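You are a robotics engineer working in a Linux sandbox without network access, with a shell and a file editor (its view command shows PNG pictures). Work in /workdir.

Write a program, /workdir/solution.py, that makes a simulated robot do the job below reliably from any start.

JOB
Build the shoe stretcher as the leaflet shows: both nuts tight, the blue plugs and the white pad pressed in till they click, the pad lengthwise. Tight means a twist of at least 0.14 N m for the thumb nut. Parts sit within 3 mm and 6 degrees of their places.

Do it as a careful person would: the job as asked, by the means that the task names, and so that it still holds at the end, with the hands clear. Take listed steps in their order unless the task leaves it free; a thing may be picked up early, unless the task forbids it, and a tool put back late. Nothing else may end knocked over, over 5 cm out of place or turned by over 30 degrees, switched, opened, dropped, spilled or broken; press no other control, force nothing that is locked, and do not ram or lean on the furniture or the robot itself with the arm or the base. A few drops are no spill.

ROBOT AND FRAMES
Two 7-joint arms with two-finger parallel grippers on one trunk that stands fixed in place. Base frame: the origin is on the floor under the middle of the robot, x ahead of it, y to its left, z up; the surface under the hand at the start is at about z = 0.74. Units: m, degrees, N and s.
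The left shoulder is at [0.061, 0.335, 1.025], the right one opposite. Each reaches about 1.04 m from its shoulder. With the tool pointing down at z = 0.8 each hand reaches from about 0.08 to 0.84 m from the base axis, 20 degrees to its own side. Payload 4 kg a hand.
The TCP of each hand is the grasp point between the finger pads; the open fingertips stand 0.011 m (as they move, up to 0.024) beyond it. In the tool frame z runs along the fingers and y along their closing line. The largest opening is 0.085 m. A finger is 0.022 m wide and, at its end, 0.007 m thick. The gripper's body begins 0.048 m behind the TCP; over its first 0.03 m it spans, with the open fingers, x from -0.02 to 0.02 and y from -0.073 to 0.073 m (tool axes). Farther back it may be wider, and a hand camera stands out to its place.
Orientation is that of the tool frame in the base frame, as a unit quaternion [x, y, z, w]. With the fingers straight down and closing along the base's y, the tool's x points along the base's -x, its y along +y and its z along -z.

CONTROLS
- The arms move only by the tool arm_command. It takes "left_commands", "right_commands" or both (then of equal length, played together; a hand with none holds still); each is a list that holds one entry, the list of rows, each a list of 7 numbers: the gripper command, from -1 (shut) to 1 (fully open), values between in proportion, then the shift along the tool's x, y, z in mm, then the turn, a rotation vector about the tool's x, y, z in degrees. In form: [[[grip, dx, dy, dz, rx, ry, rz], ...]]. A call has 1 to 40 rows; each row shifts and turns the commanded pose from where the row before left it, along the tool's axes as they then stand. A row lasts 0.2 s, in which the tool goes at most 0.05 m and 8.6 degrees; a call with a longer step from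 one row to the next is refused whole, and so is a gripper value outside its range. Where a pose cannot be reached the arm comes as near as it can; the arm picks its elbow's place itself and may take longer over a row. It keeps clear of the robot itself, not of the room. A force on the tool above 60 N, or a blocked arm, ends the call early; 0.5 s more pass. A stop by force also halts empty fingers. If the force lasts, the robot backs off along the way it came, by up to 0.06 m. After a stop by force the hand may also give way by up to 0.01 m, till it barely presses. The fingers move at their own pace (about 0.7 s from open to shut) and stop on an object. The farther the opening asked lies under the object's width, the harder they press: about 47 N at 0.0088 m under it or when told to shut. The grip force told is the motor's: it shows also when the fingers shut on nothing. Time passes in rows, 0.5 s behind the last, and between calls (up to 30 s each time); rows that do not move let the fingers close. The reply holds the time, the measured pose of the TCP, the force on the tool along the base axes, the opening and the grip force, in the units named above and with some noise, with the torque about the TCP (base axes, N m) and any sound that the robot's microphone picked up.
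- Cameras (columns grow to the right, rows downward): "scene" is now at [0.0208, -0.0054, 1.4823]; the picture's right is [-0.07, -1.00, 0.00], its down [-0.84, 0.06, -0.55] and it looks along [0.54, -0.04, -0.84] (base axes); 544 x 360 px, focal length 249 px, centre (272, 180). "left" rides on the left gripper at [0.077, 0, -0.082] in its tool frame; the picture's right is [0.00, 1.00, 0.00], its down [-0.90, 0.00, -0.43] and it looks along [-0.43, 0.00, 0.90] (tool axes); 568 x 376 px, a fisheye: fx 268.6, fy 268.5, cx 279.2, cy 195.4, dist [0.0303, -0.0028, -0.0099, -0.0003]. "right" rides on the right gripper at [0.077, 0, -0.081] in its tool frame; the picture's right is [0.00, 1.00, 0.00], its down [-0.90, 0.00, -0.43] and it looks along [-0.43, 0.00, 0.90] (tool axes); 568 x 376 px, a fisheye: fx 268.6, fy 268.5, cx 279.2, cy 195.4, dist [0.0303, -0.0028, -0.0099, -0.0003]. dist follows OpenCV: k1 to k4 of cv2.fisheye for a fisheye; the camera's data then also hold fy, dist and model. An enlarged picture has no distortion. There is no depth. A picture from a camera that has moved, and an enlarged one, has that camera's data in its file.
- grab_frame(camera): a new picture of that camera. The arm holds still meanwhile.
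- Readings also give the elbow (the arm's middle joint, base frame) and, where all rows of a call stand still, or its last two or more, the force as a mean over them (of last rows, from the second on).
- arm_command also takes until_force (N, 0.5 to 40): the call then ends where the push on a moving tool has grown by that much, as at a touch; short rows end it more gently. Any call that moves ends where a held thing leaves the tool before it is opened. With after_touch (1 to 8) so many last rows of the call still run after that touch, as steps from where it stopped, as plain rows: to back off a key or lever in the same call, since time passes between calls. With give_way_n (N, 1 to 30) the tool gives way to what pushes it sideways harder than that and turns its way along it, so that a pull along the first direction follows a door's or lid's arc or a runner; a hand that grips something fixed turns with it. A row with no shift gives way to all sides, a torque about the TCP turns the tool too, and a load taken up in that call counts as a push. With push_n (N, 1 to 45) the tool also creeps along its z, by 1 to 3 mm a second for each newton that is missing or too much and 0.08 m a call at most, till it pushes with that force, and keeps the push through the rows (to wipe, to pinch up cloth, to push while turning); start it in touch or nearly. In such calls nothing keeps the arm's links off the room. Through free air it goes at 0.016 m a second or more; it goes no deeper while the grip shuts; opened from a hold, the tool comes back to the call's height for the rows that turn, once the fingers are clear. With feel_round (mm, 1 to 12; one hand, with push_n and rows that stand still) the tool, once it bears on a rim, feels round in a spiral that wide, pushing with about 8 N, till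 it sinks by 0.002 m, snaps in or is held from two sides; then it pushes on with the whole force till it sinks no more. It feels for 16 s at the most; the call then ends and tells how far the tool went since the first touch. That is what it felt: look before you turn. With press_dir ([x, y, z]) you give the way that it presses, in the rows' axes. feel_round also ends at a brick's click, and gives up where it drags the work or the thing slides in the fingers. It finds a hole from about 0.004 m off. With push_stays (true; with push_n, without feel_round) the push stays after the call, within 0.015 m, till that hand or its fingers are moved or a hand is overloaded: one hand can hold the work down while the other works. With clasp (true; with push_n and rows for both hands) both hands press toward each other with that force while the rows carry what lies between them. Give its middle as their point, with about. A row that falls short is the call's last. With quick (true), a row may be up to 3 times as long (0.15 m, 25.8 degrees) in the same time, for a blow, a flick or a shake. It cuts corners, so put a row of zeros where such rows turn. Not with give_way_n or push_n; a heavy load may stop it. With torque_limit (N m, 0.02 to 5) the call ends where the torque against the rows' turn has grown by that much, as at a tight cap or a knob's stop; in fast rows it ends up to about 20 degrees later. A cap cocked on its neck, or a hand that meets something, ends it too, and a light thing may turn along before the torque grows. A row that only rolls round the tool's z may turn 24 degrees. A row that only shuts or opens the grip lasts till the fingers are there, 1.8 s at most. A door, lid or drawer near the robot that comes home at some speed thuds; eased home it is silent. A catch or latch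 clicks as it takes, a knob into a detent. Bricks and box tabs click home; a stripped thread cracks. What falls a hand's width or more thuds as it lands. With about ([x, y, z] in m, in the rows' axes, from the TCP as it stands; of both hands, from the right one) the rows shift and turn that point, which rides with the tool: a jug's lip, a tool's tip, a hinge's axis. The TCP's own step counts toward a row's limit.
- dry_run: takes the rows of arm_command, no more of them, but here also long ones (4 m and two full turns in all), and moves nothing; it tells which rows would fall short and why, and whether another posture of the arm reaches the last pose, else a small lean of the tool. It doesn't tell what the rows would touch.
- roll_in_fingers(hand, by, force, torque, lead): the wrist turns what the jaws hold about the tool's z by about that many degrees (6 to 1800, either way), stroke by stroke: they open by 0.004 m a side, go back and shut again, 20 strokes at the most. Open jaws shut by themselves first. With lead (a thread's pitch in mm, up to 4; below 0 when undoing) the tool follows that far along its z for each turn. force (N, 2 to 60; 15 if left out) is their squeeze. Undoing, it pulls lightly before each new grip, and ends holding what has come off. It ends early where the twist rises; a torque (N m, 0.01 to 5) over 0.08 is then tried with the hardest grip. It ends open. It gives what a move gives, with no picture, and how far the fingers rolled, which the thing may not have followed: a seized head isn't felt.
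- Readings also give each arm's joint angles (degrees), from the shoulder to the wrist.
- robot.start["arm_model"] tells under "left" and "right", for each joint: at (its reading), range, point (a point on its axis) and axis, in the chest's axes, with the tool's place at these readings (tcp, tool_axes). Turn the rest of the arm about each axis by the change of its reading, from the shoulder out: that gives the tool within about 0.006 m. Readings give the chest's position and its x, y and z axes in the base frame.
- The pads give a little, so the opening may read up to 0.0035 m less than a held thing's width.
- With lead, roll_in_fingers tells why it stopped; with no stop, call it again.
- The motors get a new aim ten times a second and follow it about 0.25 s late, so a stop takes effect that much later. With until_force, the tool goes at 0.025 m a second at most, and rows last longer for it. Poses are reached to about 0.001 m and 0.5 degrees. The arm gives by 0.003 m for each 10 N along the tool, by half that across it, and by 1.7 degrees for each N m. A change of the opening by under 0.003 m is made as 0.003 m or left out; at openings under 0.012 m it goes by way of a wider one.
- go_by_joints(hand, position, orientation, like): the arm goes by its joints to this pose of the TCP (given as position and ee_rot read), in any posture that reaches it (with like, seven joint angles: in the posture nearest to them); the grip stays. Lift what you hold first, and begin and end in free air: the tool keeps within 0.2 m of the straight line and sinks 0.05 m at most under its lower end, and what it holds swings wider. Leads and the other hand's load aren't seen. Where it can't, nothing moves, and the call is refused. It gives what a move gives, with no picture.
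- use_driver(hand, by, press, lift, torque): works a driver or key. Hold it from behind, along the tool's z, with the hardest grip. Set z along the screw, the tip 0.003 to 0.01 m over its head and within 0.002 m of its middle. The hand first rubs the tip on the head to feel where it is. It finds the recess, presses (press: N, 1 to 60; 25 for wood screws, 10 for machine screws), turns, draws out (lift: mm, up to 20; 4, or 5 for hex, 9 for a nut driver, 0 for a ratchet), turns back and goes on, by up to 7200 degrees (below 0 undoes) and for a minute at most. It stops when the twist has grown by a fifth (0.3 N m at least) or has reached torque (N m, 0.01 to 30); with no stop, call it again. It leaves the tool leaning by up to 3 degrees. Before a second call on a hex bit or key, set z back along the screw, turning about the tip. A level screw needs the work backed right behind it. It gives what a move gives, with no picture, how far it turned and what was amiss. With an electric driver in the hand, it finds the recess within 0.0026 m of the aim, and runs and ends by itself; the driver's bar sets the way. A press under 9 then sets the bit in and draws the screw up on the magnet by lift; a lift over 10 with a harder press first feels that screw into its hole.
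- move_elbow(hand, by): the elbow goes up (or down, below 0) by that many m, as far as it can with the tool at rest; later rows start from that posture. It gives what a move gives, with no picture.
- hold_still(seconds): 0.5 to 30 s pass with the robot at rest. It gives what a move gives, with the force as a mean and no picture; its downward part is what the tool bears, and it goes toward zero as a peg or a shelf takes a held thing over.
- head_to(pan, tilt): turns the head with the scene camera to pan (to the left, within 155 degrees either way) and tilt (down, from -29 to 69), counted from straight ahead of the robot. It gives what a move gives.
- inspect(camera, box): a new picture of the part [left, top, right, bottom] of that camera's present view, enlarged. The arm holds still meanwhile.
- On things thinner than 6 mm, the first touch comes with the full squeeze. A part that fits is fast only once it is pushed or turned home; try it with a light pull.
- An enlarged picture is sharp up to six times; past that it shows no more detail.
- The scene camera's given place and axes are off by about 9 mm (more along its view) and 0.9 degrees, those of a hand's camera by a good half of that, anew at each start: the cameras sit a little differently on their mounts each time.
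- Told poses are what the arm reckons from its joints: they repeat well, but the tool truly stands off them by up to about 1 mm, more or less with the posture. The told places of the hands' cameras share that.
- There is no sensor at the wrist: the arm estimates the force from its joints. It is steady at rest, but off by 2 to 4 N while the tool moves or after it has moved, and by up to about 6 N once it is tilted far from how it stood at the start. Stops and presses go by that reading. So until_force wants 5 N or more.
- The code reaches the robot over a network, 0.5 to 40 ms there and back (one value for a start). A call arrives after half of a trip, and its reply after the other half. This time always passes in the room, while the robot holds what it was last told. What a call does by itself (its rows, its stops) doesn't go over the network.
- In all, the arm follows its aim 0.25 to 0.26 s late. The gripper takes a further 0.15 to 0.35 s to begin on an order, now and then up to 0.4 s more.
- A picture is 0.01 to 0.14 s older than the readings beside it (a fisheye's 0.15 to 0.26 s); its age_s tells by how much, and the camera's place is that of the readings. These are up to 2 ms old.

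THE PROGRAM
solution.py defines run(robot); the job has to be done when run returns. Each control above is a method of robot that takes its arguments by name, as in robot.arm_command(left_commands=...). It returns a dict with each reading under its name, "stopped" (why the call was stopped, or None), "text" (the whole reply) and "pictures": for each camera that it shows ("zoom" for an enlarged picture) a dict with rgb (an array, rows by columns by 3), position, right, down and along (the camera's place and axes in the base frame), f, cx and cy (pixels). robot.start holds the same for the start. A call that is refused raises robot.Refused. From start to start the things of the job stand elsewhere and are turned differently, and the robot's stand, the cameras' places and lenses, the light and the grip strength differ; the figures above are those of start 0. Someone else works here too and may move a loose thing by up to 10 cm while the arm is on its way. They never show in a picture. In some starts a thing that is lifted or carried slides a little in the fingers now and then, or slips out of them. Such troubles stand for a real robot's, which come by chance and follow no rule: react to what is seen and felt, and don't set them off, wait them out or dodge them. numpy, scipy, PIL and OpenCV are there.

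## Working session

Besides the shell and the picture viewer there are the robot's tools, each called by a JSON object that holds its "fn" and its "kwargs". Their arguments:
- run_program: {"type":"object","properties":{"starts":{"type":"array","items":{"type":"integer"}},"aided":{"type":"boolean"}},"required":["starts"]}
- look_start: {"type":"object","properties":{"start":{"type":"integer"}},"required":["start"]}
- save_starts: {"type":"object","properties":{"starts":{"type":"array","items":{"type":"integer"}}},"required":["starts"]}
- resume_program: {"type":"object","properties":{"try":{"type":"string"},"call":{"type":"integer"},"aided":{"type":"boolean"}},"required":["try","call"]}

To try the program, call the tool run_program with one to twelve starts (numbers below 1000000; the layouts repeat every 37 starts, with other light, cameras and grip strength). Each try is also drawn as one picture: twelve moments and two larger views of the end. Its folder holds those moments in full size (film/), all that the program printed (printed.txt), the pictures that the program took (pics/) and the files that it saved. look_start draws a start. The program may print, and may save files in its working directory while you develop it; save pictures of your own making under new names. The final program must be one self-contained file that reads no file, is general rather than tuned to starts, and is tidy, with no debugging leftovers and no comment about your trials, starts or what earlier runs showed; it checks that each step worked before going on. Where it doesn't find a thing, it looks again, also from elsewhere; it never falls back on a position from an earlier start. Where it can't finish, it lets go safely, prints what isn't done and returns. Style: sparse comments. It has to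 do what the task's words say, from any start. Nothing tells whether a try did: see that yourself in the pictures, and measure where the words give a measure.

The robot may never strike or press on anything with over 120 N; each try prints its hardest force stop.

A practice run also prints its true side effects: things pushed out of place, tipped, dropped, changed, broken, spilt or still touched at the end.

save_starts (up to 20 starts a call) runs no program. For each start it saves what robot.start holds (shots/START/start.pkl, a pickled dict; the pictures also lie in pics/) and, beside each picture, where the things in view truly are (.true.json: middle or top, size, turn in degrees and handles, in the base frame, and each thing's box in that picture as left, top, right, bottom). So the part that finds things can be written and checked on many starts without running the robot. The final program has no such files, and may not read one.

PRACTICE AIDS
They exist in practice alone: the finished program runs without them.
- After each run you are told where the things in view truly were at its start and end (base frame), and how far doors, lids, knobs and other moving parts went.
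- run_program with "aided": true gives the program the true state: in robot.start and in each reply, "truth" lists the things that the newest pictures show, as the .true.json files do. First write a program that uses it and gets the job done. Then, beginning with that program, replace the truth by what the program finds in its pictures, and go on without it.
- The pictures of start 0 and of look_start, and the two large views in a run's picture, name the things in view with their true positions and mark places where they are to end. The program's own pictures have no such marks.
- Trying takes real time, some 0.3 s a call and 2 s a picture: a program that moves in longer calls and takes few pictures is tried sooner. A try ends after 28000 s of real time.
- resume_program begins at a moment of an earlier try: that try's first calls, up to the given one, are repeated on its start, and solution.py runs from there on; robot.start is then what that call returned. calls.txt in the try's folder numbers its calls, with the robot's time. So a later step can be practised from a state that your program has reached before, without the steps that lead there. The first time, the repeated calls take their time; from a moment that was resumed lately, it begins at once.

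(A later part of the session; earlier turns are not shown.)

```bash
cd /workdir && cat src/a_base.py src/b_kin.py src/f_hand.py
```

```text
import collections
import contextlib
import functools
import itertools

import cv2
import numpy as np
from scipy import ndimage
from scipy.spatial import ConvexHull, cKDTree
from scipy.spatial.transform import Rotation

# Lengths are in mm, angles in degrees; poses are 4 x 4 matrices.
TABLE = 740.0
HANDS = ("left", "right")
X, Y, Z = np.eye(3)


class Trouble(Exception):
    """A step went wrong and may be tried again; `lost` is a thing that has to be looked for first."""

    def __init__(self, text, lost=None):
        super().__init__(text)
        self.lost = lost


def unit(v):
    v = np.asarray(v, float)
    return v / np.maximum(np.linalg.norm(v, axis=-1, keepdims=True), 1e-12)


def shift(x=0.0, y=0.0, z=0.0):
    T = np.eye(4)
    T[:3, 3] = x, y, z
    return T


def turn(axis, degrees=1.0):
    T = np.eye(4)
    T[:3, :3] = cv2.Rodrigues(np.radians(np.asarray(axis, float) * degrees))[0]
    return T


def frame(origin, y, z):
    T = shift(*origin)
    T[:3, :3] = np.column_stack([np.cross(y, z), y, z])
    return T


def inv(T):
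    return np.linalg.inv(T)


def apply(T, points):
    return np.asarray(points, float) @ T[:3, :3].T + T[:3, 3]


def rotvec(T):
    return Rotation.from_matrix(T[:3, :3]).as_rotvec(degrees=True)


def gap(A, B):
    return np.linalg.norm(A[:3, 3] - B[:3, 3]), np.linalg.norm(rotvec(inv(A) @ B))


def angle(a, b):
    return np.degrees(np.arccos(np.clip(unit(a) @ unit(b), -1, 1)))


def swing(a, b):
    return turn(unit(np.cross(a, b)), angle(a, b))


def heading(v):
    return np.degrees(np.arctan2(v[1], v[0]))


def wrap(degrees):
    return (degrees + 180) % 360 - 180


def pointing_down(position, yaw):
    return shift(*position) @ turn(Z, yaw) @ turn(X, 180)


# ---------------------------------------------------------------- arms

UPPER_ARM, FOREARM, WRIST = 420.8, 314.3, 309.5
LIMITS = np.array([175.0, 126.0, 175.0, 145.0, 120.0, 117.0, 175.0])  # Joint 5 goes farther, but the wrist flips on the way.
SIDE = {"left": 1, "right": -1}
JOINT_SIGNS = {"left": np.array([-1, 1, 1, 1, 1, 1, 1]), "right": np.array([1, 1, -1, 1, -1, 1, -1])}
SWIVELS = np.arange(-100.0, 101.0, 5.0)


def shoulder(hand):
    return np.array([60.0, 330.0 * SIDE[hand], 1024.8])


def zyz(R, sign):
    return np.degrees(np.stack([np.arctan2(sign * R[:, 1, 2], sign * R[:, 0, 2]),
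                                sign * np.arccos(np.clip(R[:, 2, 2], -1, 1)),
                                np.arctan2(sign * R[:, 2, 1], -sign * R[:, 2, 0])], 1))


def postures(hand, T):
    """Joint angles that give tool pose T, for each elbow swivel, with a cost (inf where unusable)."""
    S = shoulder(hand)
    span = T[:3, 3] - WRIST * T[:3, 2] - S
    d = np.linalg.norm(span)
    n = len(SWIVELS)
    if not 265 < d < 724:
        return np.zeros((n, 7)), np.full(n, np.inf)
    u = span / d
    up = unit(Z - u * u[2])
    out = np.outer(np.cos(np.radians(SWIVELS)), up) + np.outer(np.sin(np.radians(SWIVELS)), np.cross(up, u) * SIDE[hand])
    along = (d * d + UPPER_ARM ** 2 - FOREARM ** 2) / (2 * d)
    elbow = u * along + out * np.sqrt(UPPER_ARM ** 2 - along ** 2)
    upper, fore = elbow / UPPER_ARM, (span - elbow) / FOREARM
    hinge = unit(np.cross(upper, fore))
    bend = np.degrees(np.arccos((upper * fore).sum(1)))
    R3 = np.stack([np.cross(hinge, upper), hinge, upper], 2)
    R4 = np.stack([np.cross(hinge, fore), hinge, fore], 2)
    wrist = zyz(R4.transpose(0, 2, 1) @ (T[:3, :3] * [-1, -1, 1]), 1)
    q = np.column_stack([zyz(R3, 1), bend, wrist]) * JOINT_SIGNS[hand]
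    room = LIMITS - np.abs(q)
    elbow += S
    cost = ((SWIVELS - 10) / 50) ** 2 + (np.clip(1 - room / 30, 0, None) ** 2).sum(1) * 3 + (max(d - 680, 0) / 35) ** 2
    # An upper arm that leans back past the vertical may come out with the shoulder flipped.
    forward = angle(u, Z) - np.degrees(np.arccos(along / UPPER_ARM))
    cost += (np.clip(1 - q[:, 5] / 25, 0, None) ** 2 + max(1 - forward / 25, 0) ** 2 * 2) * 4
    bad = (forward < 4) | (room.min(1) < 6) | (elbow[:, 2] < TABLE + 230) | (elbow[:, 1] * SIDE[hand] > 700)
    bad |= (elbow[:, 1] * SIDE[hand] < 170) & (elbow[:, 0] < 220)
    return q, np.where(bad, np.inf, cost)


def strain(hand, T):
    return postures(hand, T)[1].min()


def best_posture(hand, T):
    q, cost = postures(hand, T)
    return q[cost.argmin()]


def outer_elbow(T):
    """The y out to which the right arm may swing its elbow at this tool pose."""
    q = postures("right", T)[0]
    swivel = min(20 + 48 * T[1, 2] + 0.2 * max(q[len(q) // 2, 6], 0), 70)
    return shoulder("right")[1] + UPPER_ARM * np.sin(np.radians(q[np.searchsorted(SWIVELS, swivel), :2])).prod()


# ---------------------------------------------------------------- moving a hand

def lean_and_yaw(hand, T, roll):
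    """Split an orientation into a lean from straight down and a yaw, unwound to suit wrist roll angle `roll`."""
    lean = swing(-Z, T[:3, 2])
    yaw = heading((inv(lean) @ T)[:3, 0])
    expected = heading(T[:3, 3] - WRIST * T[:3, 2] - shoulder(hand)) - SIDE[hand] * roll
    return rotvec(lean), expected + wrap(yaw - expected)


def between(A, B, step_mm, step_deg):
    far, turned = gap(A, B)
    count = int(max(far / step_mm, turned / step_deg)) + 1
    spin = rotvec(inv(A) @ B)
    return [shift(*(B[:3, 3] - A[:3, 3]) * t) @ A @ turn(spin, t) for t in np.arange(1, count + 1) / count]


class Hand:
    def __init__(self, robot, name):
        self.robot, self.name, self.reply = robot, name, robot.start
        self.opening, self.snapped, self.stuck = OPEN, False, False
        self.load, self.hold, self.load_width = None, None, 0.0
        self.home, self.bias = pointing_down([520, 440 * SIDE[name], TABLE + 210], 0), np.zeros(2)
        picture = robot.start["pictures"][name]
        self.lens = picture["f"], np.array([picture["cx"], picture["cy"]]), np.array(np.shape(picture["rgb"])[1::-1])
        camera = self.told_camera(picture)
        tool = camera @ inv(CAMERA_AXES)
        tool[:3, 3] = self.reading("position") * 1000
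        self.told_mount = self.mount = inv(tool) @ camera

    @staticmethod
    def told_camera(picture):
        along = unit(picture["along"])
        return frame(np.array(picture["position"]) * 1000, unit(np.cross(along, picture["right"])), along)

    def reading(self, what):
        return np.array(self.reply[f"{self.name}_{what}"], float)

    @property
    def pose(self):
        T = shift(*self.reading("position") * 1000)
        T[:3, :3] = Rotation.from_quat(self.reading("ee_rot")).as_matrix()
        return T

    @property
    def level(self):
        return self.pose[2, 3]

    @property
    def width(self):
        return float(self.reading("width")) * 1000

    @property
    def twisted(self):
        """Whether the shoulder or the wrist has flipped, or the arm could not follow."""
        return self.stuck or self.reading("joint angles")[[1, 5]].min() < 0

    def upright(self, position):
        """The pose that points down at this position with the least turn."""
        return pointing_down(position, lean_and_yaw(self.name, self.pose, 0)[1])

    def call(self, control, **arguments):
        """Use a control, keeping track of the load; returns why the arm stopped, or None."""
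        self.reply = getattr(self.robot, control)(**arguments)
        stopped = self.reply["stopped"]
        self.snapped |= any(line.startswith("heard") and "snap" in line for line in self.reply["text"].splitlines())
        heard(self,control)
        if self.load:
            self.load.pose = self.pose @ self.hold
            if "left the tool" in (stopped or "") or self.width < 0.6 * self.load_width:
                lost, self.load = self.load, None
                raise Trouble(f"the {lost.shape.name} slipped out of the fingers", lost)
        return stopped

    def follow(self, poses, settle=0, **options):
        """Play the poses as rows, then `settle` rows that stand still."""
        grip = float(np.clip(self.opening / 42.5 - 1, -1, 1))
        steps = [inv(A) @ B for A, B in itertools.pairwise([self.pose, *poses])] + [np.eye(4)] * settle
        rows = [[grip, *S[:3, 3].round(5).tolist(), *rotvec(S).round(5).tolist()] for S in steps]
        for first in range(0, len(rows), 40):
            if stopped := self.call("arm_command", **{f"{self.name}_commands": [rows[first:first + 40]]}, **options):
                return stopped
        return None

    def move(self, goal, step=30.0, settle=0, **options):
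        return self.follow(between(self.pose, goal, step, 8.0), settle, **options)

    def close_in(self, goal):
        """Go to goal along the tool in short moves, which average out the arm's play."""
        for count, back in enumerate((6, 4, 2, 0), 1):
            T = goal @ shift(0, 0, -back)
            self.move(T @ shift(*(inv(T) @ self.pose)[:2, 3] * (1 - 1 / count)), 8, 1)

    def rise(self, by, step=15.0, settle=0, **options):
        return self.move(shift(0, 0, by) @ self.pose, step, settle, **options)

    def spiral(self, radii, turns, level):
        """Sink to this level in shrinking circles, which draws a pin that has play in a hole to its middle."""
        path = np.linspace([radii[0], 0], [radii[1], level - self.level], 10 * turns + 1)[1:]
        self.follow([shift(*spot * radius, z) @ self.pose for spot, (radius, z) in zip(itertools.cycle(circle(1, 10)), path)])

    def feel_for_hole(self):
        """Press lightly and go round in growing circles; tells whether the load sank."""
        level = self.level
        for radius, press in ((0.7, 1.3), (1.1, 0.2), (1.5, 0), (1.9, 0), (2.4, 0)):
            ring, T = circle(radius, 10), shift(0, 0, -press) @ self.pose
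            self.follow([shift(x, y) @ T for x, y in (*ring, *ring[:2])] + turned(T, self.load.pose[:3, 3], Z * radius, (1, 1, -1, -1, 0)))
            dbg('   feel',radius,round(self.pose[2,3]-level,1),self.reading('force'))
            if self.level < level - 0.9:
                return True
        return False

    def lower(self, level):
        """Lower the load past rims and shoulders; tells whether the tool got down to this level."""
        for _ in range(4):
            self.rise(level - 1.5 - self.level, 2.5, 1, until_force=7)
            dbg('  lowered',round(self.pose[2,3]-level,1),self.reading('force'),sounds(self))
            if self.level < level + 1.8 or not self.feel_for_hole():
                break
        return self.level < level + 1.8

    def press(self, *forces):
        """Push with each force in turn till something snaps; tells whether it did."""
        for force in forces:
            if not self.snapped:
                self.follow([], 7, push_n=force)
                dbg('  press',force,round(self.level,1),self.reading('force'),sounds(self))
        return self.snapped

    def ease_off(self):
        self.follow([], 5, push_n=5)

    def set_opening(self, opening, settle=1):
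        self.opening = opening
        self.follow([], settle)

    def grasp(self, thing, aim, hold, width):
        hold = shift(*(inv(self.pose) @ aim)[:3, 3] * [1, 0, 1]) @ hold
        self.set_opening(0, 2)
        dbg('  grasp',round(self.width,1),width,self.reading('grip_force'))
        if abs(self.width - width) > 3.5 or self.width < 1.5:
            raise Trouble(f"the fingers missed the {thing.shape.name}", thing)
        self.load, self.hold, self.load_width = thing, hold, width

    def release(self, room):
        self.load = None
        self.set_opening(min(self.width + room, OPEN), 2)

    def repose(self, goal):
        self.stuck = False
        self.call("go_by_joints", hand=self.name, position=(goal[:3, 3] / 1000).tolist(),
                  orientation=Rotation.from_matrix(goal[:3, :3]).as_quat().tolist(), like=best_posture(self.name, goal).tolist())

    def roll(self, by, torque):
        stopped = self.call("roll_in_fingers", hand=self.name, by=by, torque=torque, lead=float(np.sign(by)))
        self.opening = self.width
        return stopped

    def arc(self, start, goal, step=35.0):
        """Poses from start to goal that turn the way the wrist joint allows, and lean only near the end that needs it."""
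        lean0, yaw0 = lean_and_yaw(self.name, start, self.reading("joint angles")[6])
        lean1, yaw1 = lean_and_yaw(self.name, goal, best_posture(self.name, goal)[6])
        if self.twisted:
            yaw1 = yaw0 + wrap(yaw1 - yaw0)
        lead = np.clip((np.linalg.norm(lean1) - np.linalg.norm(lean0)) / 80, -1, 1)
        count = int(max(gap(start, goal)[0] * (1 + abs(lead)) / step, (np.linalg.norm(lean1 - lean0) + abs(yaw1 - yaw0)) / 8)) + 1
        return [shift(*(start + (goal - start) * t * (1 + lead * (1 - t)))[:3, 3]) @ turn(lean0 * (1 - t) + lean1 * t)
                @ pointing_down([0, 0, 0], yaw0 * (1 - t) + yaw1 * t) for t in np.arange(1, count + 1) / count]

    def shoot(self, target, radius):
        """An enlarged picture of the ball of this radius around target."""
        f, middle, size = self.lens
        c = apply(inv(self.pose @ self.mount), target)
        centre = middle + f * np.radians(angle(c, Z)) * unit(c[:2])
        half = max(f * np.arctan(radius / np.linalg.norm(c)), 30)
        centre = np.clip(centre, np.minimum(half, size / 2), np.maximum(size - half, size / 2))
        box = [int(v) for v in (*np.maximum(centre - half, 0), *np.minimum(centre + half, size))]
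        picture = self.robot.inspect(camera=self.name, box=box)["pictures"]["zoom"]
        tool = self.told_camera(picture) @ inv(self.told_mount)
        return View(picture, tool @ self.mount, tool, OPEN if self.width > 84 else self.width)

    def shoot_ahead(self, target, radius):
        """The same with the target and the view in the tool's frame."""
        view = self.shoot(apply(self.pose, target), radius)
        view.camera, view.tool = self.mount, np.eye(4)
        return view

    def find_mount(self):
        """Measure where the camera truly sits from how it sees the fingers."""
        self.set_opening(OPEN, 2)
        views = [self.shoot_ahead([0, y, -6], 27) for y in (-46, 46)]
        self.set_opening(30, 3)
        views.append(self.shoot_ahead([0, 0, 4], 36))
        self.set_opening(OPEN)
        offsets = grid(range(-14, 15, 2), range(-14, 15, 2), range(-27, 28, 3)) @ self.mount[:3, :3].T
        ranked = offsets[np.argsort(-sweep(finger_outline, views, np.eye(4), offsets, 0.8))[:6]]
        T, share = max((refine(finger_outline, views, shift(*offset), (9, 9, 9, 2, 2, 2), (2, 1, 0.6, 0.3, 0.3))
                        for offset in ranked), key=lambda fit: fit[1])
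        if share > 0.7:
            self.mount = inv(T) @ self.mount
        return share > 0.7
```

```bash
cd /workdir && (for s in 0 1; do timeout 560 python3 dev/mock.py $s > /tmp/mock_$s.txt 2>&1 & done; cat src/g_plan.py)
```

```text
# ---------------------------------------------------------------- planning

# A grip, in the part's frame: the point between the pads, the closing line, the width, and how far the tips reach past the point.
Grip = collections.namedtuple("Grip", "point axis width depth")
Grasp = collections.namedtuple("Grasp", "cost hand thing pose hold width use")
Step = collections.namedtuple("Step", "shape seat entry")

# The grip by which a part is fitted, from above.
FITTING_GRIP = {BAR: Grip((STUD_X, 0, 42), Y, 54, 20), SPINDLE: Grip((-25, 0, 0), Y, 8, 8), HEEL: Grip((2, 0, 27), Y, 55.7, 10),
                LEFT_TOE: Grip((58, 3.5, 17), Y, 39, 6), RIGHT_TOE: Grip((58, -3.5, 17), Y, 39, 6),
                SPACER: Grip((0, 0, 6.5), Y, 16, 5.5), PLATE: Grip((0, 0, 4.3), X, 22, 3.7), NUT: Grip((0, 0, 9), Y, 21.5, 7),
                PLUG: Grip((0, 0, 6), Y, 16, 4.5), PAD: Grip((0, 0, 6), Y, 19, 3.7)}

# A part that lies the wrong way up is turned over by passing it from one of these grips to the other hand.
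GIVING_GRIPS = {PLUG: [Grip((0, 0, -12), Y, 5, 10.5)], PAD: [Grip((0, 0, -12), axis, 5, 10.5) for axis in (X, Y)],
                NUT: [Grip((0, 0, -8), Y, 14, 11.3)],
                **{toe: [Grip((x, y * side, 17), axis, 34.3, 9) for x in (4, 111) for axis, y in ((Y, 1.3), (Z, -4))]
                   for toe, side in zip(TOES, (1, -1))}}
TAKING_GRIP = FITTING_GRIP | {NUT: FITTING_GRIP[NUT]._replace(depth=3.5)}

# These serve only to carry a part to a better place.
SPARE_GRIPS = {SPINDLE: [Grip((x, 0, 0), Y, 8, 6) for x in (-55, 10, 45)], HEEL: [Grip((-2.5, 0, 22), X, 58, 6), Grip((0, 0, 23), Z, 46, 5)],
               PLATE: [Grip((0, 0, 4.3), Y, 70, 3.7)], PLUG: [Grip((0, 0, 4), Y, 16, 6), Grip((0, 0, 2), Z, 22, 6)],
               PAD: [Grip((0, 0, 4), X, 34, 5), Grip((0, 0, 4), Y, 19, 5)], SPACER: [Grip((0, 0, 4), Z, 8, 5)], NUT: [Grip((0, 0, 6), Z, 12, 5)]}
PUSH_FITS = PLUG, PAD

# The leaflet's steps: where each part sits on the bar, and how far above that it first meets its pins.
TOE_SEATS = {side: shift(STUD_X, STUD_Y * side, DECK) for side in (1, -1)}
STEPS = ([Step(SPINDLE, shift(-15.5, 0, 15), 14), Step(HEEL, shift(-75, 0, DECK), 24)]
         + [Step(shape, TOE_SEATS[side], STUD_TOP - DECK) for shape, side in zip(TOES, (1, -1))]
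         + [Step(SPACER, shift(STUD_X, STUD_Y * side, 38), 24) for side in (1, -1)] + [Step(PLATE, shift(STUD_X, 0, 46), 16)]
         + [Step(NUT, shift(STUD_X, STUD_Y * side, 51), 11) for side in (1, -1)]
         + [Step(shape, TOE_SEATS[side] @ shift(*SOCKETS[side][k], 34), 9)
            for shape, side, k in ((PLUG, 1, 0), (PLUG, 1, 1), (PLUG, -1, 1), (PAD, -1, 0))])
FOOTPRINT = np.concatenate([grid(range(-190, 50, 30), (-25, 25), [0]), grid(range(50, 211, 32), (-45, 0, 45), [0])])

# Where a hand can keep the work from turning: the place on the bar, the way outward, and the opening.
STEADYING_PLACES = (((-72, 0, 28), -1, 61), ((185, 26, 31), 1, 43))

BOX_MARGINS = np.array([0] * 6 + [3] * 6 + [4, 8, 8, 12, 12])


def box_gaps(T, width, points):
    """How far the points stay from each box of a hand at pose T."""
    boxes, points = gripper_boxes(width), apply(inv(T), points)
    points = points[(abs(points - [30, 0, -150]) < [125, 130, 230]).all(1)]
    outside = np.maximum(np.maximum(boxes[:, None, 0] - points, points - boxes[:, None, 1]), 0)
    return np.sqrt(np.square(outside).sum(2).min(1, initial=50.0 ** 2))


def hand_cloud(T, width):
    return apply(T, np.concatenate([grid(*(np.linspace(a, b, int((b - a) / (5 if high[2] > -40 else 12)) + 2) for a, b in zip(low, high)))
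                                    for low, high in gripper_boxes(width)]))


class Obstacles:
    def __init__(self, world, left_out=(), extra=()):
        self.world = world
        self.points = np.concatenate([np.zeros((1, 3)), *(thing.cloud for thing in world.others(*left_out)), *extra])

    def tree(self):
        return cKDTree(self.points)

    def clearance(self, hand, T, width):
        """How far a hand keeps from the things, the table and the wall along the table's right edge."""
        corners = apply(T, np.array([grid(*box.T) for box in gripper_boxes(width)]))
        gaps = box_gaps(T, width, self.points)
        gaps[2:] = np.minimum(gaps[2:], 3 * (corners[2:, :, 2].min(1) - TABLE - BOX_MARGINS[2:] / 2))
        outermost = min(corners[..., 1].min() + 20, outer_elbow(T) - 20 if hand.name == "right" else 0)
        return min((gaps - BOX_MARGINS).min(), outermost - self.world.table.min_bound[1])

    def load_clearance(self, shape, T):
        points = apply(T, shape.cloud[::3])
        return min(self.tree.query(points, distance_upper_bound=50)[0].min(), 1.5 * (points[:, 2].min() - TABLE))


def floor_room(world, left_out):
    """A function that tells how far points on the table are from all things and from where the stretcher will stand."""
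    points = [thing.cloud for thing in world.others(*left_out)]
    points += [apply(bar.pose, FOOTPRINT) for bar in world.all(BAR) if bar.seat is not None]
    tree = cKDTree(np.unique((np.concatenate(points)[:, :2] / 5).round(), axis=0) * 5)
    return lambda spots: np.minimum(tree.query(spots[..., :2])[0], world.inside_table(spots) - 45)


def tool_on(grip, down, aside=0.0, depth=None):
    """The tool's pose in the part's frame for a grip made along `down`."""
    return frame(grip.point, grip.axis, down) @ shift(aside, 0, (depth or grip.depth) - fingertip(grip.width))


def fitting_hold(shape, grips=FITTING_GRIP):
    return inv(tool_on(grips[shape], -Z))


def reach_down(grip, height, lean):
    """How far aside and how deep a leaning finger can cover a point at this height, or None."""
    sin, cos = abs(np.sin(np.radians(lean))), np.cos(np.radians(lean))
    for edge in (11, 8, 6, 4):
        depth = min(grip.depth, (height - edge * sin) / cos)
        if depth >= min(0.8 * grip.depth, 0.45 * edge):
            return -np.sign(lean) * (11 - edge), depth
    return None


def grasps(hands, thing):
    """All reachable grasps of a lying thing, each with its use: to fit it, to pass it on or only to carry it."""
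    shape, floor, upright = thing.shape, max(thing.corners[:, 2].min(), TABLE - 0.5), thing.pose[2, 2] > 0.9
    grips = [(grip, "carry" if upright else "pass", (1, -1)) for grip in GIVING_GRIPS.get(shape, [])]
    grips += [(grip, "carry", (1, -1)) for grip in SPARE_GRIPS.get(shape, [])]
    if shape not in PUSH_FITS or upright:
        grips += [(FITTING_GRIP[shape], "fit" if upright else "carry", [1]), (FITTING_GRIP[shape], "carry", [-1] * (len(shape.spins) == 1))]
    for (grip, use, signs), spin in itertools.product(grips, shape.spins):
        pose = thing.pose @ turn(Z, spin)
        up, on_stem = pose[2, :3], grip.point[2] < 0
        if abs(up @ grip.axis) > 0.5 or (spin and grip.axis[2]):
            continue
        leans = [0] if on_stem else (0, 10, -10, 20, -20, 30, -30, 40, -40, 48, -48)
        for sign, lean, tilt in itertools.product(signs, leans, (0, 5, -5, 10, -10, 15, -15)):
            drop = abs(np.sin(np.radians(tilt))) * (grip.width + 12) + abs(up @ grip.axis) * (grip.width / 2 + 14)
            if not (place := reach_down(grip, apply(pose, grip.point)[2] - floor - 0.7 - drop, lean)):
                continue
            down = apply(turn(grip.axis * sign, -lean), unit(grip.axis * (up @ grip.axis) - up))
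            square = tool_on(grip._replace(axis=grip.axis * sign), down, *place)
            tool = turned(square, np.array(grip.point), square[:3, 0], [tilt])[0]
            # A tilted grasp stays tilted, unless the part is round about that axis.
            true = tilt == 0 or shape is SPINDLE or (on_stem and abs(up[2]) < 0.2 and shape is not PAD)
            T, hold = pose @ tool, inv(turn(Z, spin) @ (square if true else tool))
            for hand in hands:
                cost = max(strain(hand.name, T), strain(hand.name, shift(0, 0, 110) @ T)) + abs(lean) / 8 + abs(tilt) / 1.5
                if cost < np.inf:
                    yield Grasp(cost, hand, thing, T, hold, grip.width, use if true and lean == 0 else "carry")


def approach_room(obstacles, grasp):
    """The best spare opening for a grasp, and what the tightness of the place costs."""
    for room, tightness in ((14, 0), (9, 2), (5, 6)):
        opening = min(grasp.width + room, OPEN)
        if min(obstacles.clearance(grasp.hand, grasp.pose @ shift(0, 0, -back), opening) - back / 15 for back in (0, 25, 50)) > room / 4:
            return room, tightness
    return 0, np.inf


def cheapest(options, extra_cost, limit=400):
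    """The option with the least first item plus extra cost, which is only worked out where it can matter."""
    best, lowest = None, np.inf
    for option in sorted(options, key=lambda option: option[0])[:limit]:
        if option[0] >= lowest:
            break
        cost = option[0] + extra_cost(option)
        if cost < lowest:
            best, lowest = option, cost
    return best


def stretch(hand, points):
    """A rough cost for working with the tool pointing down over these points."""
    span = np.linalg.norm((points - shoulder(hand))[..., :2], axis=-1)
    return np.where((span < 695) & (span > 290), (np.maximum(span - 600, 0) / 60) ** 2, np.inf)


def flat_poses(xs, ys, yaws):
    spins = np.array([turn(Z, yaw) for yaw in yaws])
    return (np.array([shift(*spot) for spot in grid(xs, ys, [TABLE])])[:, None] @ spins).reshape(-1, 4, 4)


def apply_all(poses, points):
    return np.einsum("nij,kj->nki", poses[:, :3, :3], points) + poses[:, None, :3, 3]


def building_sites(world, bar):
    """Poses for the bar with room for the whole stretcher in reach of both hands, the best first."""
    poses = np.concatenate([[bar.pose], flat_poses(range(330, 660, 15), range(-250, 251, 25), range(0, 360, 10))])
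    room = floor_room(world, [bar])(apply_all(poses, FOOTPRINT)).min(1)
    cost = np.where(room > 8, (np.maximum(60 - room, 0) / 12) ** 2, np.inf)
    cost += np.linalg.norm(poses[:, :3, 3] - bar.centre, axis=1) / 300 - poses[:, :3, 0] @ bar.pose[:3, 0]
    cost += 12 * poses[:, 0, 0] ** 2
    cost[0] -= 4
    for step in STEPS:
        spots = apply_all(poses, [apply(step.seat, FITTING_GRIP[step.shape].point)])[:, 0]
        side = sum(thing.centre[1] for thing in world.all(step.shape)) * (-1 if step.shape in PUSH_FITS else 1)
        cost += np.minimum(*(stretch(hand, spots) + 4 * (side * SIDE[hand] < 0) for hand in HANDS))
    return [poses[k] for k in np.argsort(cost)[:12] if cost[k] < np.inf]


def next_rest(shape, hold):
    """The most usual way of lying into which a hand that leans about its closing line can put a part: its rank and its spin."""
    options = [(rank, up @ hold[2, :3], spin) for rank, rest in enumerate(shape.rests) for spin in shape.spins
               for up in [(rest @ turn(Z, spin))[2, :3]] if abs(up @ hold[1, :3]) < 0.35 and (rank or shape is not SPINDLE)]
    return min((option for option in options if option[1] < -0.55), default=(None, 0, 0))[::2]


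def resting_places(world, thing, hands, rest):
    """Free places for a part where one of these hands can take it from above, the best first."""
    poses = flat_poses(range(360, 700, 30), range(-510, 511, 30), range(0, 360, 30)) @ rest
    box = grid(*zip(thing.shape.corners.min(0), thing.shape.centre, thing.shape.corners.max(0)))
    room = floor_room(world, [thing])(apply_all(poses, box[::2])).min(1)
    centres = apply_all(poses, [thing.shape.centre])[:, 0]
    cost = np.where(room > 20, (np.maximum(65 - room, 0) / 15) ** 2, np.inf) + np.linalg.norm(centres - thing.centre, axis=1) / 150
    cost += np.maximum(world.table.min_bound[1] + 250 - centres[:, 1], 0) / 20
    # A part that is still to be turned over is best left with its top toward the robot.
    cost += 3 * poses[:, 0, :3] @ thing.shape.rests[0][2, :3]
    cost += np.min([stretch(hand.name, centres) for hand in hands], 0) - np.einsum("nij,ij->n", poses[:, :3, :3], thing.pose[:3, :3]) / 10
    return [poses[k] for k in np.argsort(cost)[:100] if cost[k] < np.inf]


def first_place(hand, hold, width, places, obstacles):
    """The first of the places where this hand can let go, raised as far as leaning fingers need."""
    pads = np.concatenate([grid(*box.T) for box in gripper_boxes(width)[:2]])
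    for place in places:
        place = shift(0, 0, max(TABLE + 0.5 - apply(place @ inv(hold), pads)[:, 2].min(), 0)) @ place
        T = place @ inv(hold)
        if T[2, 2] < -0.55 and max(strain(hand.name, T), strain(hand.name, shift(0, 0, 110) @ T)) < 8:
            if obstacles.clearance(hand, T, min(width + 14, OPEN)) > 4:
                return place
    return None


def freeing_push(world, hands, thing):
    """A push with the shut fingers that gets a hemmed-in part into the open: the hand and its first and last pose, or None."""
    room, others, everything = floor_room(world, [thing]), Obstacles(world, [thing]), Obstacles(world)
    cloud, options = thing.cloud[::5], []
    for bearing, length in itertools.product(heading(thing.pose[:3, 0]) + np.arange(0, 360, 15), (35, 70)):
        way = apply(turn(Z, bearing), X)
        rubbing = [np.mean(others.tree.query(cloud + way * far, distance_upper_bound=9)[0] < 5) for far in np.linspace(0, length, 6)]
        gain = np.minimum(room(cloud + way * length), 40).mean() - np.minimum(room(cloud), 40).mean() - 100 * (max(rubbing) - rubbing[0])
        behind = thing.centre + way * (((cloud - thing.centre) @ way).min() - 20)
        for hand, yaw, lean in itertools.product(hands, range(0, 360, 90), (0, 20, 35)):
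            T = shift(*behind[:2], cloud[:, 2].min() + 2 + lean / 5) @ turn(Y, -lean) @ pointing_down(fingertip(0) * Z, bearing + yaw)
            U = shift(*way * length) @ T
            if gain > 1 and room(behind) > 6:
                options.append((max(strain(hand.name, T), strain(hand.name, U)) + lean / 5 + 3 * (yaw % 180 == 0) - gain, hand, T, U))

    def blocked(option):
        _, hand, T, U = option
        gaps = [everything.clearance(hand, T @ shift(0, 0, -back), 0) for back in (0, 25, 50)]
        return 0 if min(gaps + [others.clearance(hand, pose, 0) for pose in between(T, U, 15, 8)]) > 3 else np.inf

    best = cheapest(options, blocked)
    return best and best[1:]


def steadying_pose(world, helpers, seat):
    """Which hand can stand astride an end of the work while the nut on this seat is turned, its pose and its opening."""
    bar, options = world.all(BAR)[0].pose, []
    for helper, (point, outward, opening), lean in itertools.product(helpers, STEADYING_PLACES, (20, 28, 36)):
        T = bar @ frame(point, -Y * outward, apply(turn(Y, lean * outward), -Z)) @ shift(0, 0, 4 - fingertip(opening))
        crossing = -(T[1, 3] - (bar @ seat)[1, 3]) * SIDE[helper.name]
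        cost = max(strain(helper.name, T), strain(helper.name, shift(0, 0, 70) @ T)) + crossing / 30 + abs(lean - 28) / 8
        if crossing < 30:
            options.append((cost + 6 * helpers.index(helper), helper, T, opening))
    obstacles = Obstacles(world, world.work)
    best = cheapest(options, lambda option: 0 if obstacles.clearance(*option[1:]) > 4 else np.inf)
    if not best:
        raise Trouble("the stretcher cannot be steadied")
    return best[1:]


def meeting(world, giver, taker):
    """Tool poses for passing the giver's load to the taker, and the part's turn about its axis in the taker's grip."""
    shape, side = giver.load.shape, SIDE[giver.name]
    middle = np.array([480, max(world.table.min_bound[1] + 770, 0), TABLE])
    spots = middle + grid(range(-60, 121, 30), range(-60, 91, 30), [0])
    room = np.minimum(floor_room(world, [giver.load])(spots), 90)
    spot = spots[np.argmax(room - np.linalg.norm(spots - middle, axis=1) / 4)]
    obstacles, options = Obstacles(world, [giver.load]), []
    for spin in shape.spins:
        across = giver.hold @ turn(Z, spin) @ inv(fitting_hold(shape, TAKING_GRIP))
        gaps = box_gaps(across, TAKING_GRIP[shape].width + 12, hand_cloud(np.eye(4), giver.width)) - BOX_MARGINS
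        if gaps[2:].min() < 2 or gaps[:2].min() < 0.5:
            continue
        for place, height, lean, bearing, roll in itertools.product((spot, middle), (90, 150), (0, 25, 45, 65, 90), (0, -25, 25), range(0, 360, 45)):
            T = turn(Z, bearing) @ turn(X, -side * lean) @ pointing_down([0, 0, 0], roll)
            T = shift(*place + height * Z - apply(T @ giver.hold, shape.centre)) @ T
            U = T @ across
            if U[2, 2] < 0.2 and U[1, 2] * side > 0.3 and min(T[2, 0], U[2, 0]) > -0.75:
                cost = strain(giver.name, T) + strain(taker.name, U) + height / 50 - 2 * U[2, 0] + 2 * (place is middle)
                options.append((cost + 2 * max(T[1, 2], U[1, 2]), T, U, spin))

    def unfit(option):
        poses = [(hand, T @ shift(0, 0, back)) for hand, T in zip((giver, taker), option[1:3]) for back in (0, -70)]
        free = obstacles.load_clearance(shape, option[1] @ giver.hold) > 25
        return 0 if free and all(strain(hand.name, T) < 12 and obstacles.clearance(hand, T, 60) > 15 for hand, T in poses) else np.inf

    best = cheapest(options, unfit)
    if not best:
        raise Trouble(f"the {shape.name} cannot be passed on")
    return best[1:]


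def route(hand, goal, obstacles):
    """Poses that take the hand and its load to goal, no higher than needed."""
    start, options = hand.pose, []
    width = max(hand.width, hand.opening)

    def clearance(T):
        room = obstacles.clearance(hand, T, width)
        return min(room, obstacles.load_clearance(hand.load.shape, T @ hand.hold)) if hand.load else room

    for pull, height in itertools.product((0, 90, 200), (65, 95, 125, 165, 230, 340)):
        ends = [shift(*unit((shoulder(hand.name) - T[:3, 3]) * [1, 0.3, 0]) * pull * (T[0, 3] > 600)) @ T for T in (start, goal)]
        A, B = (shift(0, 0, max(TABLE + height - T[2, 3], 0)) @ T for T in ends)
        if strain(hand.name, B) == np.inf:
            continue
        up, over, down = between(start, A, 30, 8), hand.arc(A, B), between(B, goal, 30, 8)
        awkward = np.mean([strain(hand.name, T) == np.inf for T in over])
        worst = min(clearance(T) + max(0, 16 - min(gap(T, start)[0], gap(T, goal)[0]) / 3) for T in over)
        worst = min([worst] + [clearance(T) + 14 for T in up + down])
        options.append((min(worst - 15, 8 - 3 * awkward) if awkward else worst, up + [A] * (len(up) > 1) + over + [B] * (len(down) > 1) + down))
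        if options[-1][0] > 16:
            break
    worst, poses = max(options, key=lambda option: option[0], default=(0, None))
    if worst < 5:
        raise Trouble(f"the {hand.name} hand has no free way")
    return poses
```

```bash
cd /workdir && sed -n 1,330p src/h_job.py
```

```text
# ---------------------------------------------------------------- the job

SNUG, TIGHT = 0.07, 0.35
TRIES = 12

# How high a plug or the pad stands in its socket before it clicks.
PROUD = 4.0

# Shifts of the aim, in the tool's frame, with which a part is offered to its pins.
OFFERS = ((0, 0), (1.3, 0), (-1.3, 0), (2.6, 0), (-2.6, 0), (0.7, 1.3), (-0.7, -1.3), (-0.7, 1.3), (0.7, -1.3))

# Where the fingertips push a part home, and their opening.
PRESSING = {SPINDLE: ((-25, 0, 4), 0), HEEL: ((2, 0, 46), 0), LEFT_TOE: ((24, 0, 34), 0), RIGHT_TOE: ((24, 0, 34), 0),
            SPACER: ((0, 0, 8), 11), PLATE: ((0, 0, 4.8), 0), PLUG: ((0, 0, 13), 0), PAD: ((0, 0, 14.5), 0)}


def camera_over(hand, target, distance, yaw, slant=0.0):
    """The tool pose that puts the camera this far from target, looking down or slanted outward."""
    return pointing_down(target, yaw) @ turn(Y, 25.5 + slant) @ CAMERA_AXES @ shift(0, 0, -distance) @ inv(hand.mount)


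def look_ahead(hand, shape, pose):
    """A picture, in the tool's frame, of a part between or before the fingers."""
    centre = apply(pose, shape.centre)
    return hand.shoot_ahead(centre, shape.radius + 10) if shape.radius < 50 else hand.shoot_ahead([25, 0, centre[2]], 70)


class Builder:
    def __init__(self, robot):
        self.robot, self.world = robot, World()
        self.hands = [Hand(robot, name) for name in HANDS]
        self.searches, self.attempt = 0, 1
        self.offers, self.chance = itertools.cycle(OFFERS), np.random.default_rng(0)

    @property
    def bar(self):
        return self.world.all(BAR)[0]

    def other(self, hand):
        return self.hands[hand is self.hands[0]]

    # ---- moving

    def go(self, hand, goal):
        """Follow a free way toward goal; tells whether the hand got there."""
        other = self.other(hand)
        if hand.follow(route(hand, goal, Obstacles(self.world, [hand.load], [hand_cloud(other.pose, other.width)])), 3):
            hand.stuck = True
            raise Trouble(f"the {hand.name} arm was stopped on its way")
        dbg('   travel',hand.name,delta(goal,hand.pose),hand.reading('joint angles').round(),best_posture(hand.name,goal).round())
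        return np.less(gap(hand.pose, goal), (4, 2)).all()

    def travel(self, hand, goal, alone=True):
        for _ in range(2):
            if alone:
                self.park(self.other(hand))
            if self.go(hand, goal) or (np.less(gap(hand.pose, goal), (12, 5)).all() and self.go(hand, goal)):
                return
            hand.stuck = True
            if not alone:
                break
        raise Trouble(f"the {hand.name} arm fell short")

    def untwist(self, hand):
        other, place = self.other(hand), [500, 200 * SIDE[hand.name], TABLE + 230]
        if gap(other.pose, other.home)[0] > 40:
            self.go(other, other.upright(other.home[:3, 3]) if other.twisted else other.home)
        self.go(hand, hand.upright(place))
        dbg('   >> untwist',hand.name,hand.twisted)
        if hand.twisted:
            hand.repose(pointing_down(place, 0))

    def park(self, hand):
        for either in reversed(self.hands):
            if either.twisted:
                self.untwist(either)
        if gap(hand.pose, hand.home)[0] > 40:
            self.travel(hand, hand.home, alone=False)

    def withdraw(self):
        """Get both hands clear of whatever they touch, keeping their loads."""
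        for hand in sorted(self.hands, key=lambda hand: bool(hand.load)):
            if gap(hand.pose, hand.home)[0] > 40 and hand.level < TABLE + 200:
                if hand.load:
                    hand.rise(np.clip(TABLE + 110 - hand.level, 0, 70), 5, 1)
                else:
                    hand.release(5)
                    hand.move(hand.pose @ shift(0, 0, -55), 10, 1)

    # ---- looking

    def survey(self, aside=0 * X):
        """Wide pictures of the whole table."""
        views = []
        for hand in self.hands:
            home = shift(0, 0, 130) @ hand.home
            raised = shift(0, 0, max(home[2, 3] - hand.level, 0)) @ hand.pose
            hand.opening = OPEN
            hand.follow(between(hand.pose, raised, 40, 8) + hand.arc(raised, home))
        for hand in self.hands:
            for x, y, slant in ((730, 440, 0), (730, 150, 0), (450, 150, -15), (450, 440, -15)):
                target = aside + [x, y * SIDE[hand.name], TABLE]
                hand.follow(hand.arc(hand.pose, camera_over(hand, target, 450, 0, slant), 45), 3)
                if hand.mount is hand.told_mount:
                    hand.find_mount()
                views.append(hand.shoot(target, 292))
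            for view in views[-4:]:
                view.camera = view.tool @ hand.mount
        return views

    def look_around(self, target, aside):
        """A wide picture of a place."""
        obstacles = Obstacles(self.world)
        options = [(strain(hand.name, T) + abs(slant) / 5 + gap(hand.pose, T)[0] / 100, hand, T)
                   for hand, yaw, slant in itertools.product(self.hands, (0, 30, -30), (-30, -15, 0, 15, 30, 45))
                   for T in [camera_over(hand, target + aside, 380, yaw, slant)]]
        best = cheapest(options, lambda option: 0 if obstacles.clearance(*option[1:], OPEN) > 20 else np.inf)
        if not best:
            raise Trouble("no hand can look there")
        _, hand, T = best
        hand.opening = OPEN
        self.travel(hand, T)
        return hand.shoot(target, 220)

    def search(self):
        """Look where things were last seen, each time from elsewhere, and all over the table if a part is still missing."""
        self.searches += 1
        aside = apply(turn(Z, 70 * self.searches), X)
        places, self.world.last_seen = self.world.last_seen, []
        for k, place in enumerate(places):
            if all(np.linalg.norm(place - other) > 80 for other in places[:k]):
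                self.world.update([self.look_around(place, aside * far) for far in (70, -70)])
        if set(self.world.missing()) - set(FIXTURES):
            for hand in self.hands:
                self.park(hand)
            self.world.update(self.survey(aside * [25, 60, 0]))
        self.world.last_seen = []
        dbg('searched; missing',[s.name for s in self.world.missing()])

    def look_at(self, hand, thing):
        """Measure a lying thing from close by."""
        view = hand.shoot(thing.centre if thing.shape.radius < 100 else apply(hand.pose, [30, 0, 70]), min(thing.shape.radius + 16, 130))
        if not self.world.confirm(thing, [view], close=True):
            raise Trouble(f"the {thing.shape.name} is not where it was")

    def measure_hold(self, hand):
        """Measure how the load sits in the fingers; returns by how much it has tilted."""
        shape, before = hand.load.shape, hand.hold
        view = look_ahead(hand, shape, before)
        if shape.small and in_sight(shape, before, view) < 0.3:
            return 0.0
        outline, pivot = outline_of(shape, plain=shape.small), np.array([0, 0, fingertip(hand.width) - 5])
        kept = refine(outline, [view], before, (1.5, 0.5, 0.5 if shape.small else 0.03, 0.1, 0.1, 3), (4, 2, 1, 0.7, 0.5), pivot)
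        slid = best_fit(outline, [view], turned(before, pivot, Y, range(-24, 25, 4)), grid(range(-9, 10), [0], range(0, 10)),
                        0.7, (3, 0.5, 0.3, 0.3, 6, 2), pivot=pivot)
        dbg('hold',shape.name,view.n,'kept',delta(hand.hold,kept[0],pivot),round(kept[1],2),'slid',delta(hand.hold,slid[0],pivot),round(slid[1],2))
        hold, share = slid if slid[1] > kept[1] + 0.18 else kept
        if share > 0.4:
            hand.hold = hold
            hand.load.pose = hand.pose @ hold
        return angle(before[:3, 2], hand.hold[:3, 2])

    def measure_work(self, hand, step):
        """Measure the stretcher around a seat. The toe halves have play, so for a socket only its own half counts."""
        self.world.put_work(self.bar.pose)
        target = apply(self.bar.pose, step.seat[:3, 3] * [1, 0.3, 1] + step.entry * Z / 2)
        view = hand.shoot(target, 130 if step.shape is SPINDLE else 60)
        parts = [part for part in self.world.work if (part.seat is not step.seat or part.fast)
                 and (step.shape not in PUSH_FITS or part.seat[1, 3] * step.seat[1, 3] > 0)]
        T, share = best_fit(outline_of_work(parts, self.world.others(*parts)), [view], turned(self.bar.pose, target, Z, (-3, -1.5, 0, 1.5, 3)),
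                            grid(range(-7, 8), range(-7, 8), [0]), 1, (3, 3, 0.1, 0.02, 0.02, 2), 2, target)
        dbg('work',view.n,delta(self.bar.pose,T,target),round(share,2))
        if share < 0.75:
            if not self.world.find_work([hand.shoot(target, 400)]):
                raise Trouble("the bar is not where it was", self.bar)
            if share < 0.4 or gap(T @ step.seat, self.bar.pose @ step.seat)[0] > 5:
                return view
        self.world.put_work(T)
        return view

    def measure_height(self, hand, step):
        """How far above its seat the part of this step sits."""
        thing = self.world.on_seat(step.seat)
        view = self.measure_work(hand, step)
        outline = outline_of(step.shape, self.world.others(thing), step.shape.small or step.shape is SPINDLE)
        low, high = (best_fit(outline, [view], [shift(0, 0, z) @ thing.pose for z in heights], np.zeros((1, 3)), 1, (0.3, 0.3, 0.5, 0.3, 0.3, 1.5))
                     for heights in ([0], np.arange(4, step.entry + 2, 2)))
        dbg('height',view.n,delta(thing.pose,low[0]),round(low[1],2),delta(thing.pose,high[0])[2],round(high[1],2))
        T, share = high if high[1] > low[1] + (0.15 if thing.fast else 0.05) else low
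        if share > 0.5:
            return (T - thing.pose)[2, 3]
        if thing.fast:
            return 0.0
        thing.seat = None
        raise Trouble(f"the {step.shape.name} is not in its place", thing)

    # ---- taking and putting down

    def pick(self, grasp):
        hand, thing = grasp.hand, grasp.thing
        hand.opening = min(grasp.width + 30, OPEN)
        self.travel(hand, grasp.pose @ shift(0, 0, -65 if thing.shape is BAR else -50))
        before = thing.pose
        self.look_at(hand, thing)
        if gap(before, thing.pose)[1] > 30 or angle(before[2, :3], thing.pose[2, :3]) > 12:
            raise Trouble(f"the {thing.shape.name} lies otherwise than thought")
        grasp = grasp._replace(pose=thing.pose @ inv(before) @ grasp.pose)
        room, tightness = approach_room(Obstacles(self.world, [thing]), grasp)
        if tightness == np.inf:
            raise Trouble(f"the {thing.shape.name} is hemmed in", thing)
        hand.opening = min(grasp.width + room, OPEN)
        hand.move(grasp.pose @ shift(0, 0, -48), settle=2)
        hand.move(grasp.pose, 5, 2, until_force=9)
        dbg('pick',hand.name,thing.shape.name,thing.centre,'lean',angle(grasp.pose[:3,2],-Z).round(),grasp.use,room,delta(grasp.pose,hand.pose),hand.reply['stopped'])
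        if gap(hand.pose, grasp.pose)[0] > 2.5:
            raise Trouble(f"the fingers met something over the {thing.shape.name}", thing)
        hand.grasp(thing, grasp.pose, grasp.hold, grasp.width)
        hand.rise(60 if self.world.work and np.linalg.norm((thing.centre - self.bar.centre)[:2]) < 140 else 25, 10)

    def put_down(self, hand, places):
        thing, obstacles = hand.load, Obstacles(self.world, [hand.load])
        place = first_place(hand, hand.hold, hand.width, places, obstacles)
        if place is None:
            raise Trouble(f"there is no place for the {thing.shape.name}")
        self.travel(hand, shift(0, 0, 20) @ place @ inv(hand.hold))
        self.measure_hold(hand)
        hand.move(shift(0, 0, -0.5) @ place @ inv(hand.hold), 3, 1, until_force=9)
        hand.release(14)
        hand.move(hand.pose @ shift(0, 0, -55), 20)

    def put_aside(self, hand, takers):
        shape = hand.load.shape
        rank, spin = next_rest(shape, hand.hold)
        rest = shape.lying_on(hand.hold[2, :3]) if rank is None else shape.rests[rank] @ turn(Z, spin)
        self.put_down(hand, resting_places(self.world, hand.load, takers, rest))

    def push(self, hand, first, last):
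        hand.opening = 0
        self.travel(hand, first @ shift(0, 0, -55))
        if not hand.move(first, 5, 1, until_force=9):
            hand.move(last, 5, 1, until_force=9)
        dbg('pick-push',hand.name,first[:3,3],delta(first,hand.pose),hand.reply['stopped'])
        hand.move(hand.pose @ shift(0, 0, -55), 10)

    def plan_grasp(self, things, fitters, places):
        """The best grasp of one of these things that gets it to a fitter, or else to a better place or way of lying."""
        shape, obstacles = things[0].shape, {thing: Obstacles(self.world, [thing]) for thing in things}
        options = []
        for grasp in (grasp for thing in things for grasp in grasps(self.hands, thing)):
            cost = grasp.cost + self.chance.uniform(0, 3 * max(self.attempt - 2, 0))
            if grasp.use == "pass" and shape not in PUSH_FITS:
                options.append(grasp._replace(cost=cost + 20))
            elif grasp.use != "carry" and (grasp.hand if grasp.use == "fit" else self.other(grasp.hand)) in fitters:
                options.append(grasp._replace(cost=cost))
            else:
                options.append(grasp._replace(cost=cost + 12, use="carry"))

        @functools.cache
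        def places_for(thing, rank, spin):
            return [] if rank is None else places(thing, shape.rests[rank] @ turn(Z, spin))

        def extra_cost(grasp):
            cost = approach_room(obstacles[grasp.thing], grasp)[1]
            if cost < np.inf and grasp.use == "carry":
                rank, spin = next_rest(shape, grasp.hold)
                place = first_place(grasp.hand, grasp.hold, grasp.width, places_for(grasp.thing, rank, spin), obstacles[grasp.thing])
                return np.inf if place is None else cost + 15 * rank
            return cost

        grasp = cheapest(options, extra_cost)
        if not grasp:
            if self.attempt > 1 and (push := freeing_push(self.world, self.hands, things[0])):
                self.push(*push)
            raise Trouble(f"no grasp reaches the {shape.name}", things[0])
        return grasp

    def seat_poses(self, hand, step, hold):
        """The ways a hand can bring a part so held onto its seat, as (cost, seat)."""
        for spin in step.shape.spins:
            seat = step.seat @ turn(Z, spin)
            T = self.bar.pose @ seat @ inv(hold)
            cost = max(strain(hand.name, T), strain(hand.name, shift(0, 0, step.entry + 35) @ T))
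            if cost < np.inf:
                yield cost + 2 * (T[:3, 0] @ self.bar.pose[:3, 0]), seat

    def fetch(self, step):
        """Get a part for this step into a hand that can fit it."""
        shape = step.shape
        fitters = [hand for hand in self.hands if any(self.seat_poses(hand, step, fitting_hold(shape)))]
        takers = [self.other(hand) for hand in fitters] if shape in PUSH_FITS else fitters
        if not self.world.loose(shape):
            raise Trouble(f"the {shape.name} was not found")
        for _ in range(5):
            grasp = self.plan_grasp(self.world.loose(shape), fitters, lambda thing, rest: resting_places(self.world, thing, takers, rest))
            self.pick(grasp)
            hand = self.pass_over(grasp.hand) if grasp.use == "pass" else grasp.hand
            if grasp.use == "fit" or (grasp.use == "pass" and shape in PUSH_FITS):
                return hand
            self.put_aside(hand, takers)
        raise Trouble(f"the {shape.name} cannot be taken the right way")

    def pass_over(self, giver):
        taker, thing, shape = self.other(giver), giver.load, giver.load.shape
        width, hold = TAKING_GRIP[shape].width, fitting_hold(shape, TAKING_GRIP)
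        T, _, spin = meeting(self.world, giver, taker)
        self.travel(giver, T)
        self.measure_hold(giver)
        thing.pose = thing.pose @ turn(Z, spin)
        taker.opening = width + 30
        self.travel(taker, thing.pose @ inv(hold) @ shift(0, 0, -70), alone=False)
        taker.move(thing.pose @ inv(hold) @ shift(0, 0, -22 if shape.small else -35), 15, 3)
        expected = inv(taker.pose) @ thing.pose
        fingers = Shape("fingers", None, [block(*box.T) for box in gripper_boxes(giver.width)[:6]])
        outline = outline_of(shape, [Thing(fingers, inv(taker.pose) @ giver.pose)], shape.small)
        poses = turned(expected, expected[:3, 3], Z, [0] if shape.spins is ROUND else range(-12, 13, 3))
        seen, share = best_fit(outline, [look_ahead(taker, shape, expected)], poses, grid(range(-7, 8), range(-7, 8), [0]), 0.7,
                               (0.7, 0.7, 0.7, 0.3, 0.3, 0.3 if shape.spins is ROUND else 3))
        dbg('pass',_N[0],delta(expected,seen),round(share,2),T[:3,2].round(1),taker.pose[:3,2].round(1))
        if share < 0.45:
            raise Trouble(f"the {shape.name} has turned in the fingers")
        goal = taker.pose @ seen @ inv(hold)
        taker.opening = width + 12
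        taker.move(goal @ shift(0, 0, (inv(goal) @ taker.pose)[2, 3]), settle=1)
        taker.move(goal, 4, 2, until_force=9)
        if gap(taker.pose, goal)[0] > 3:
            raise Trouble(f"the fingers met something before the {shape.name}")
        taker.grasp(thing, goal, hold, width)
        dbg('both',taker.width,giver.width,taker.reading('force'),delta(goal,taker.pose))
        giver.release(16)
        giver.move(giver.pose @ shift(0, 0, -70), 15)
```

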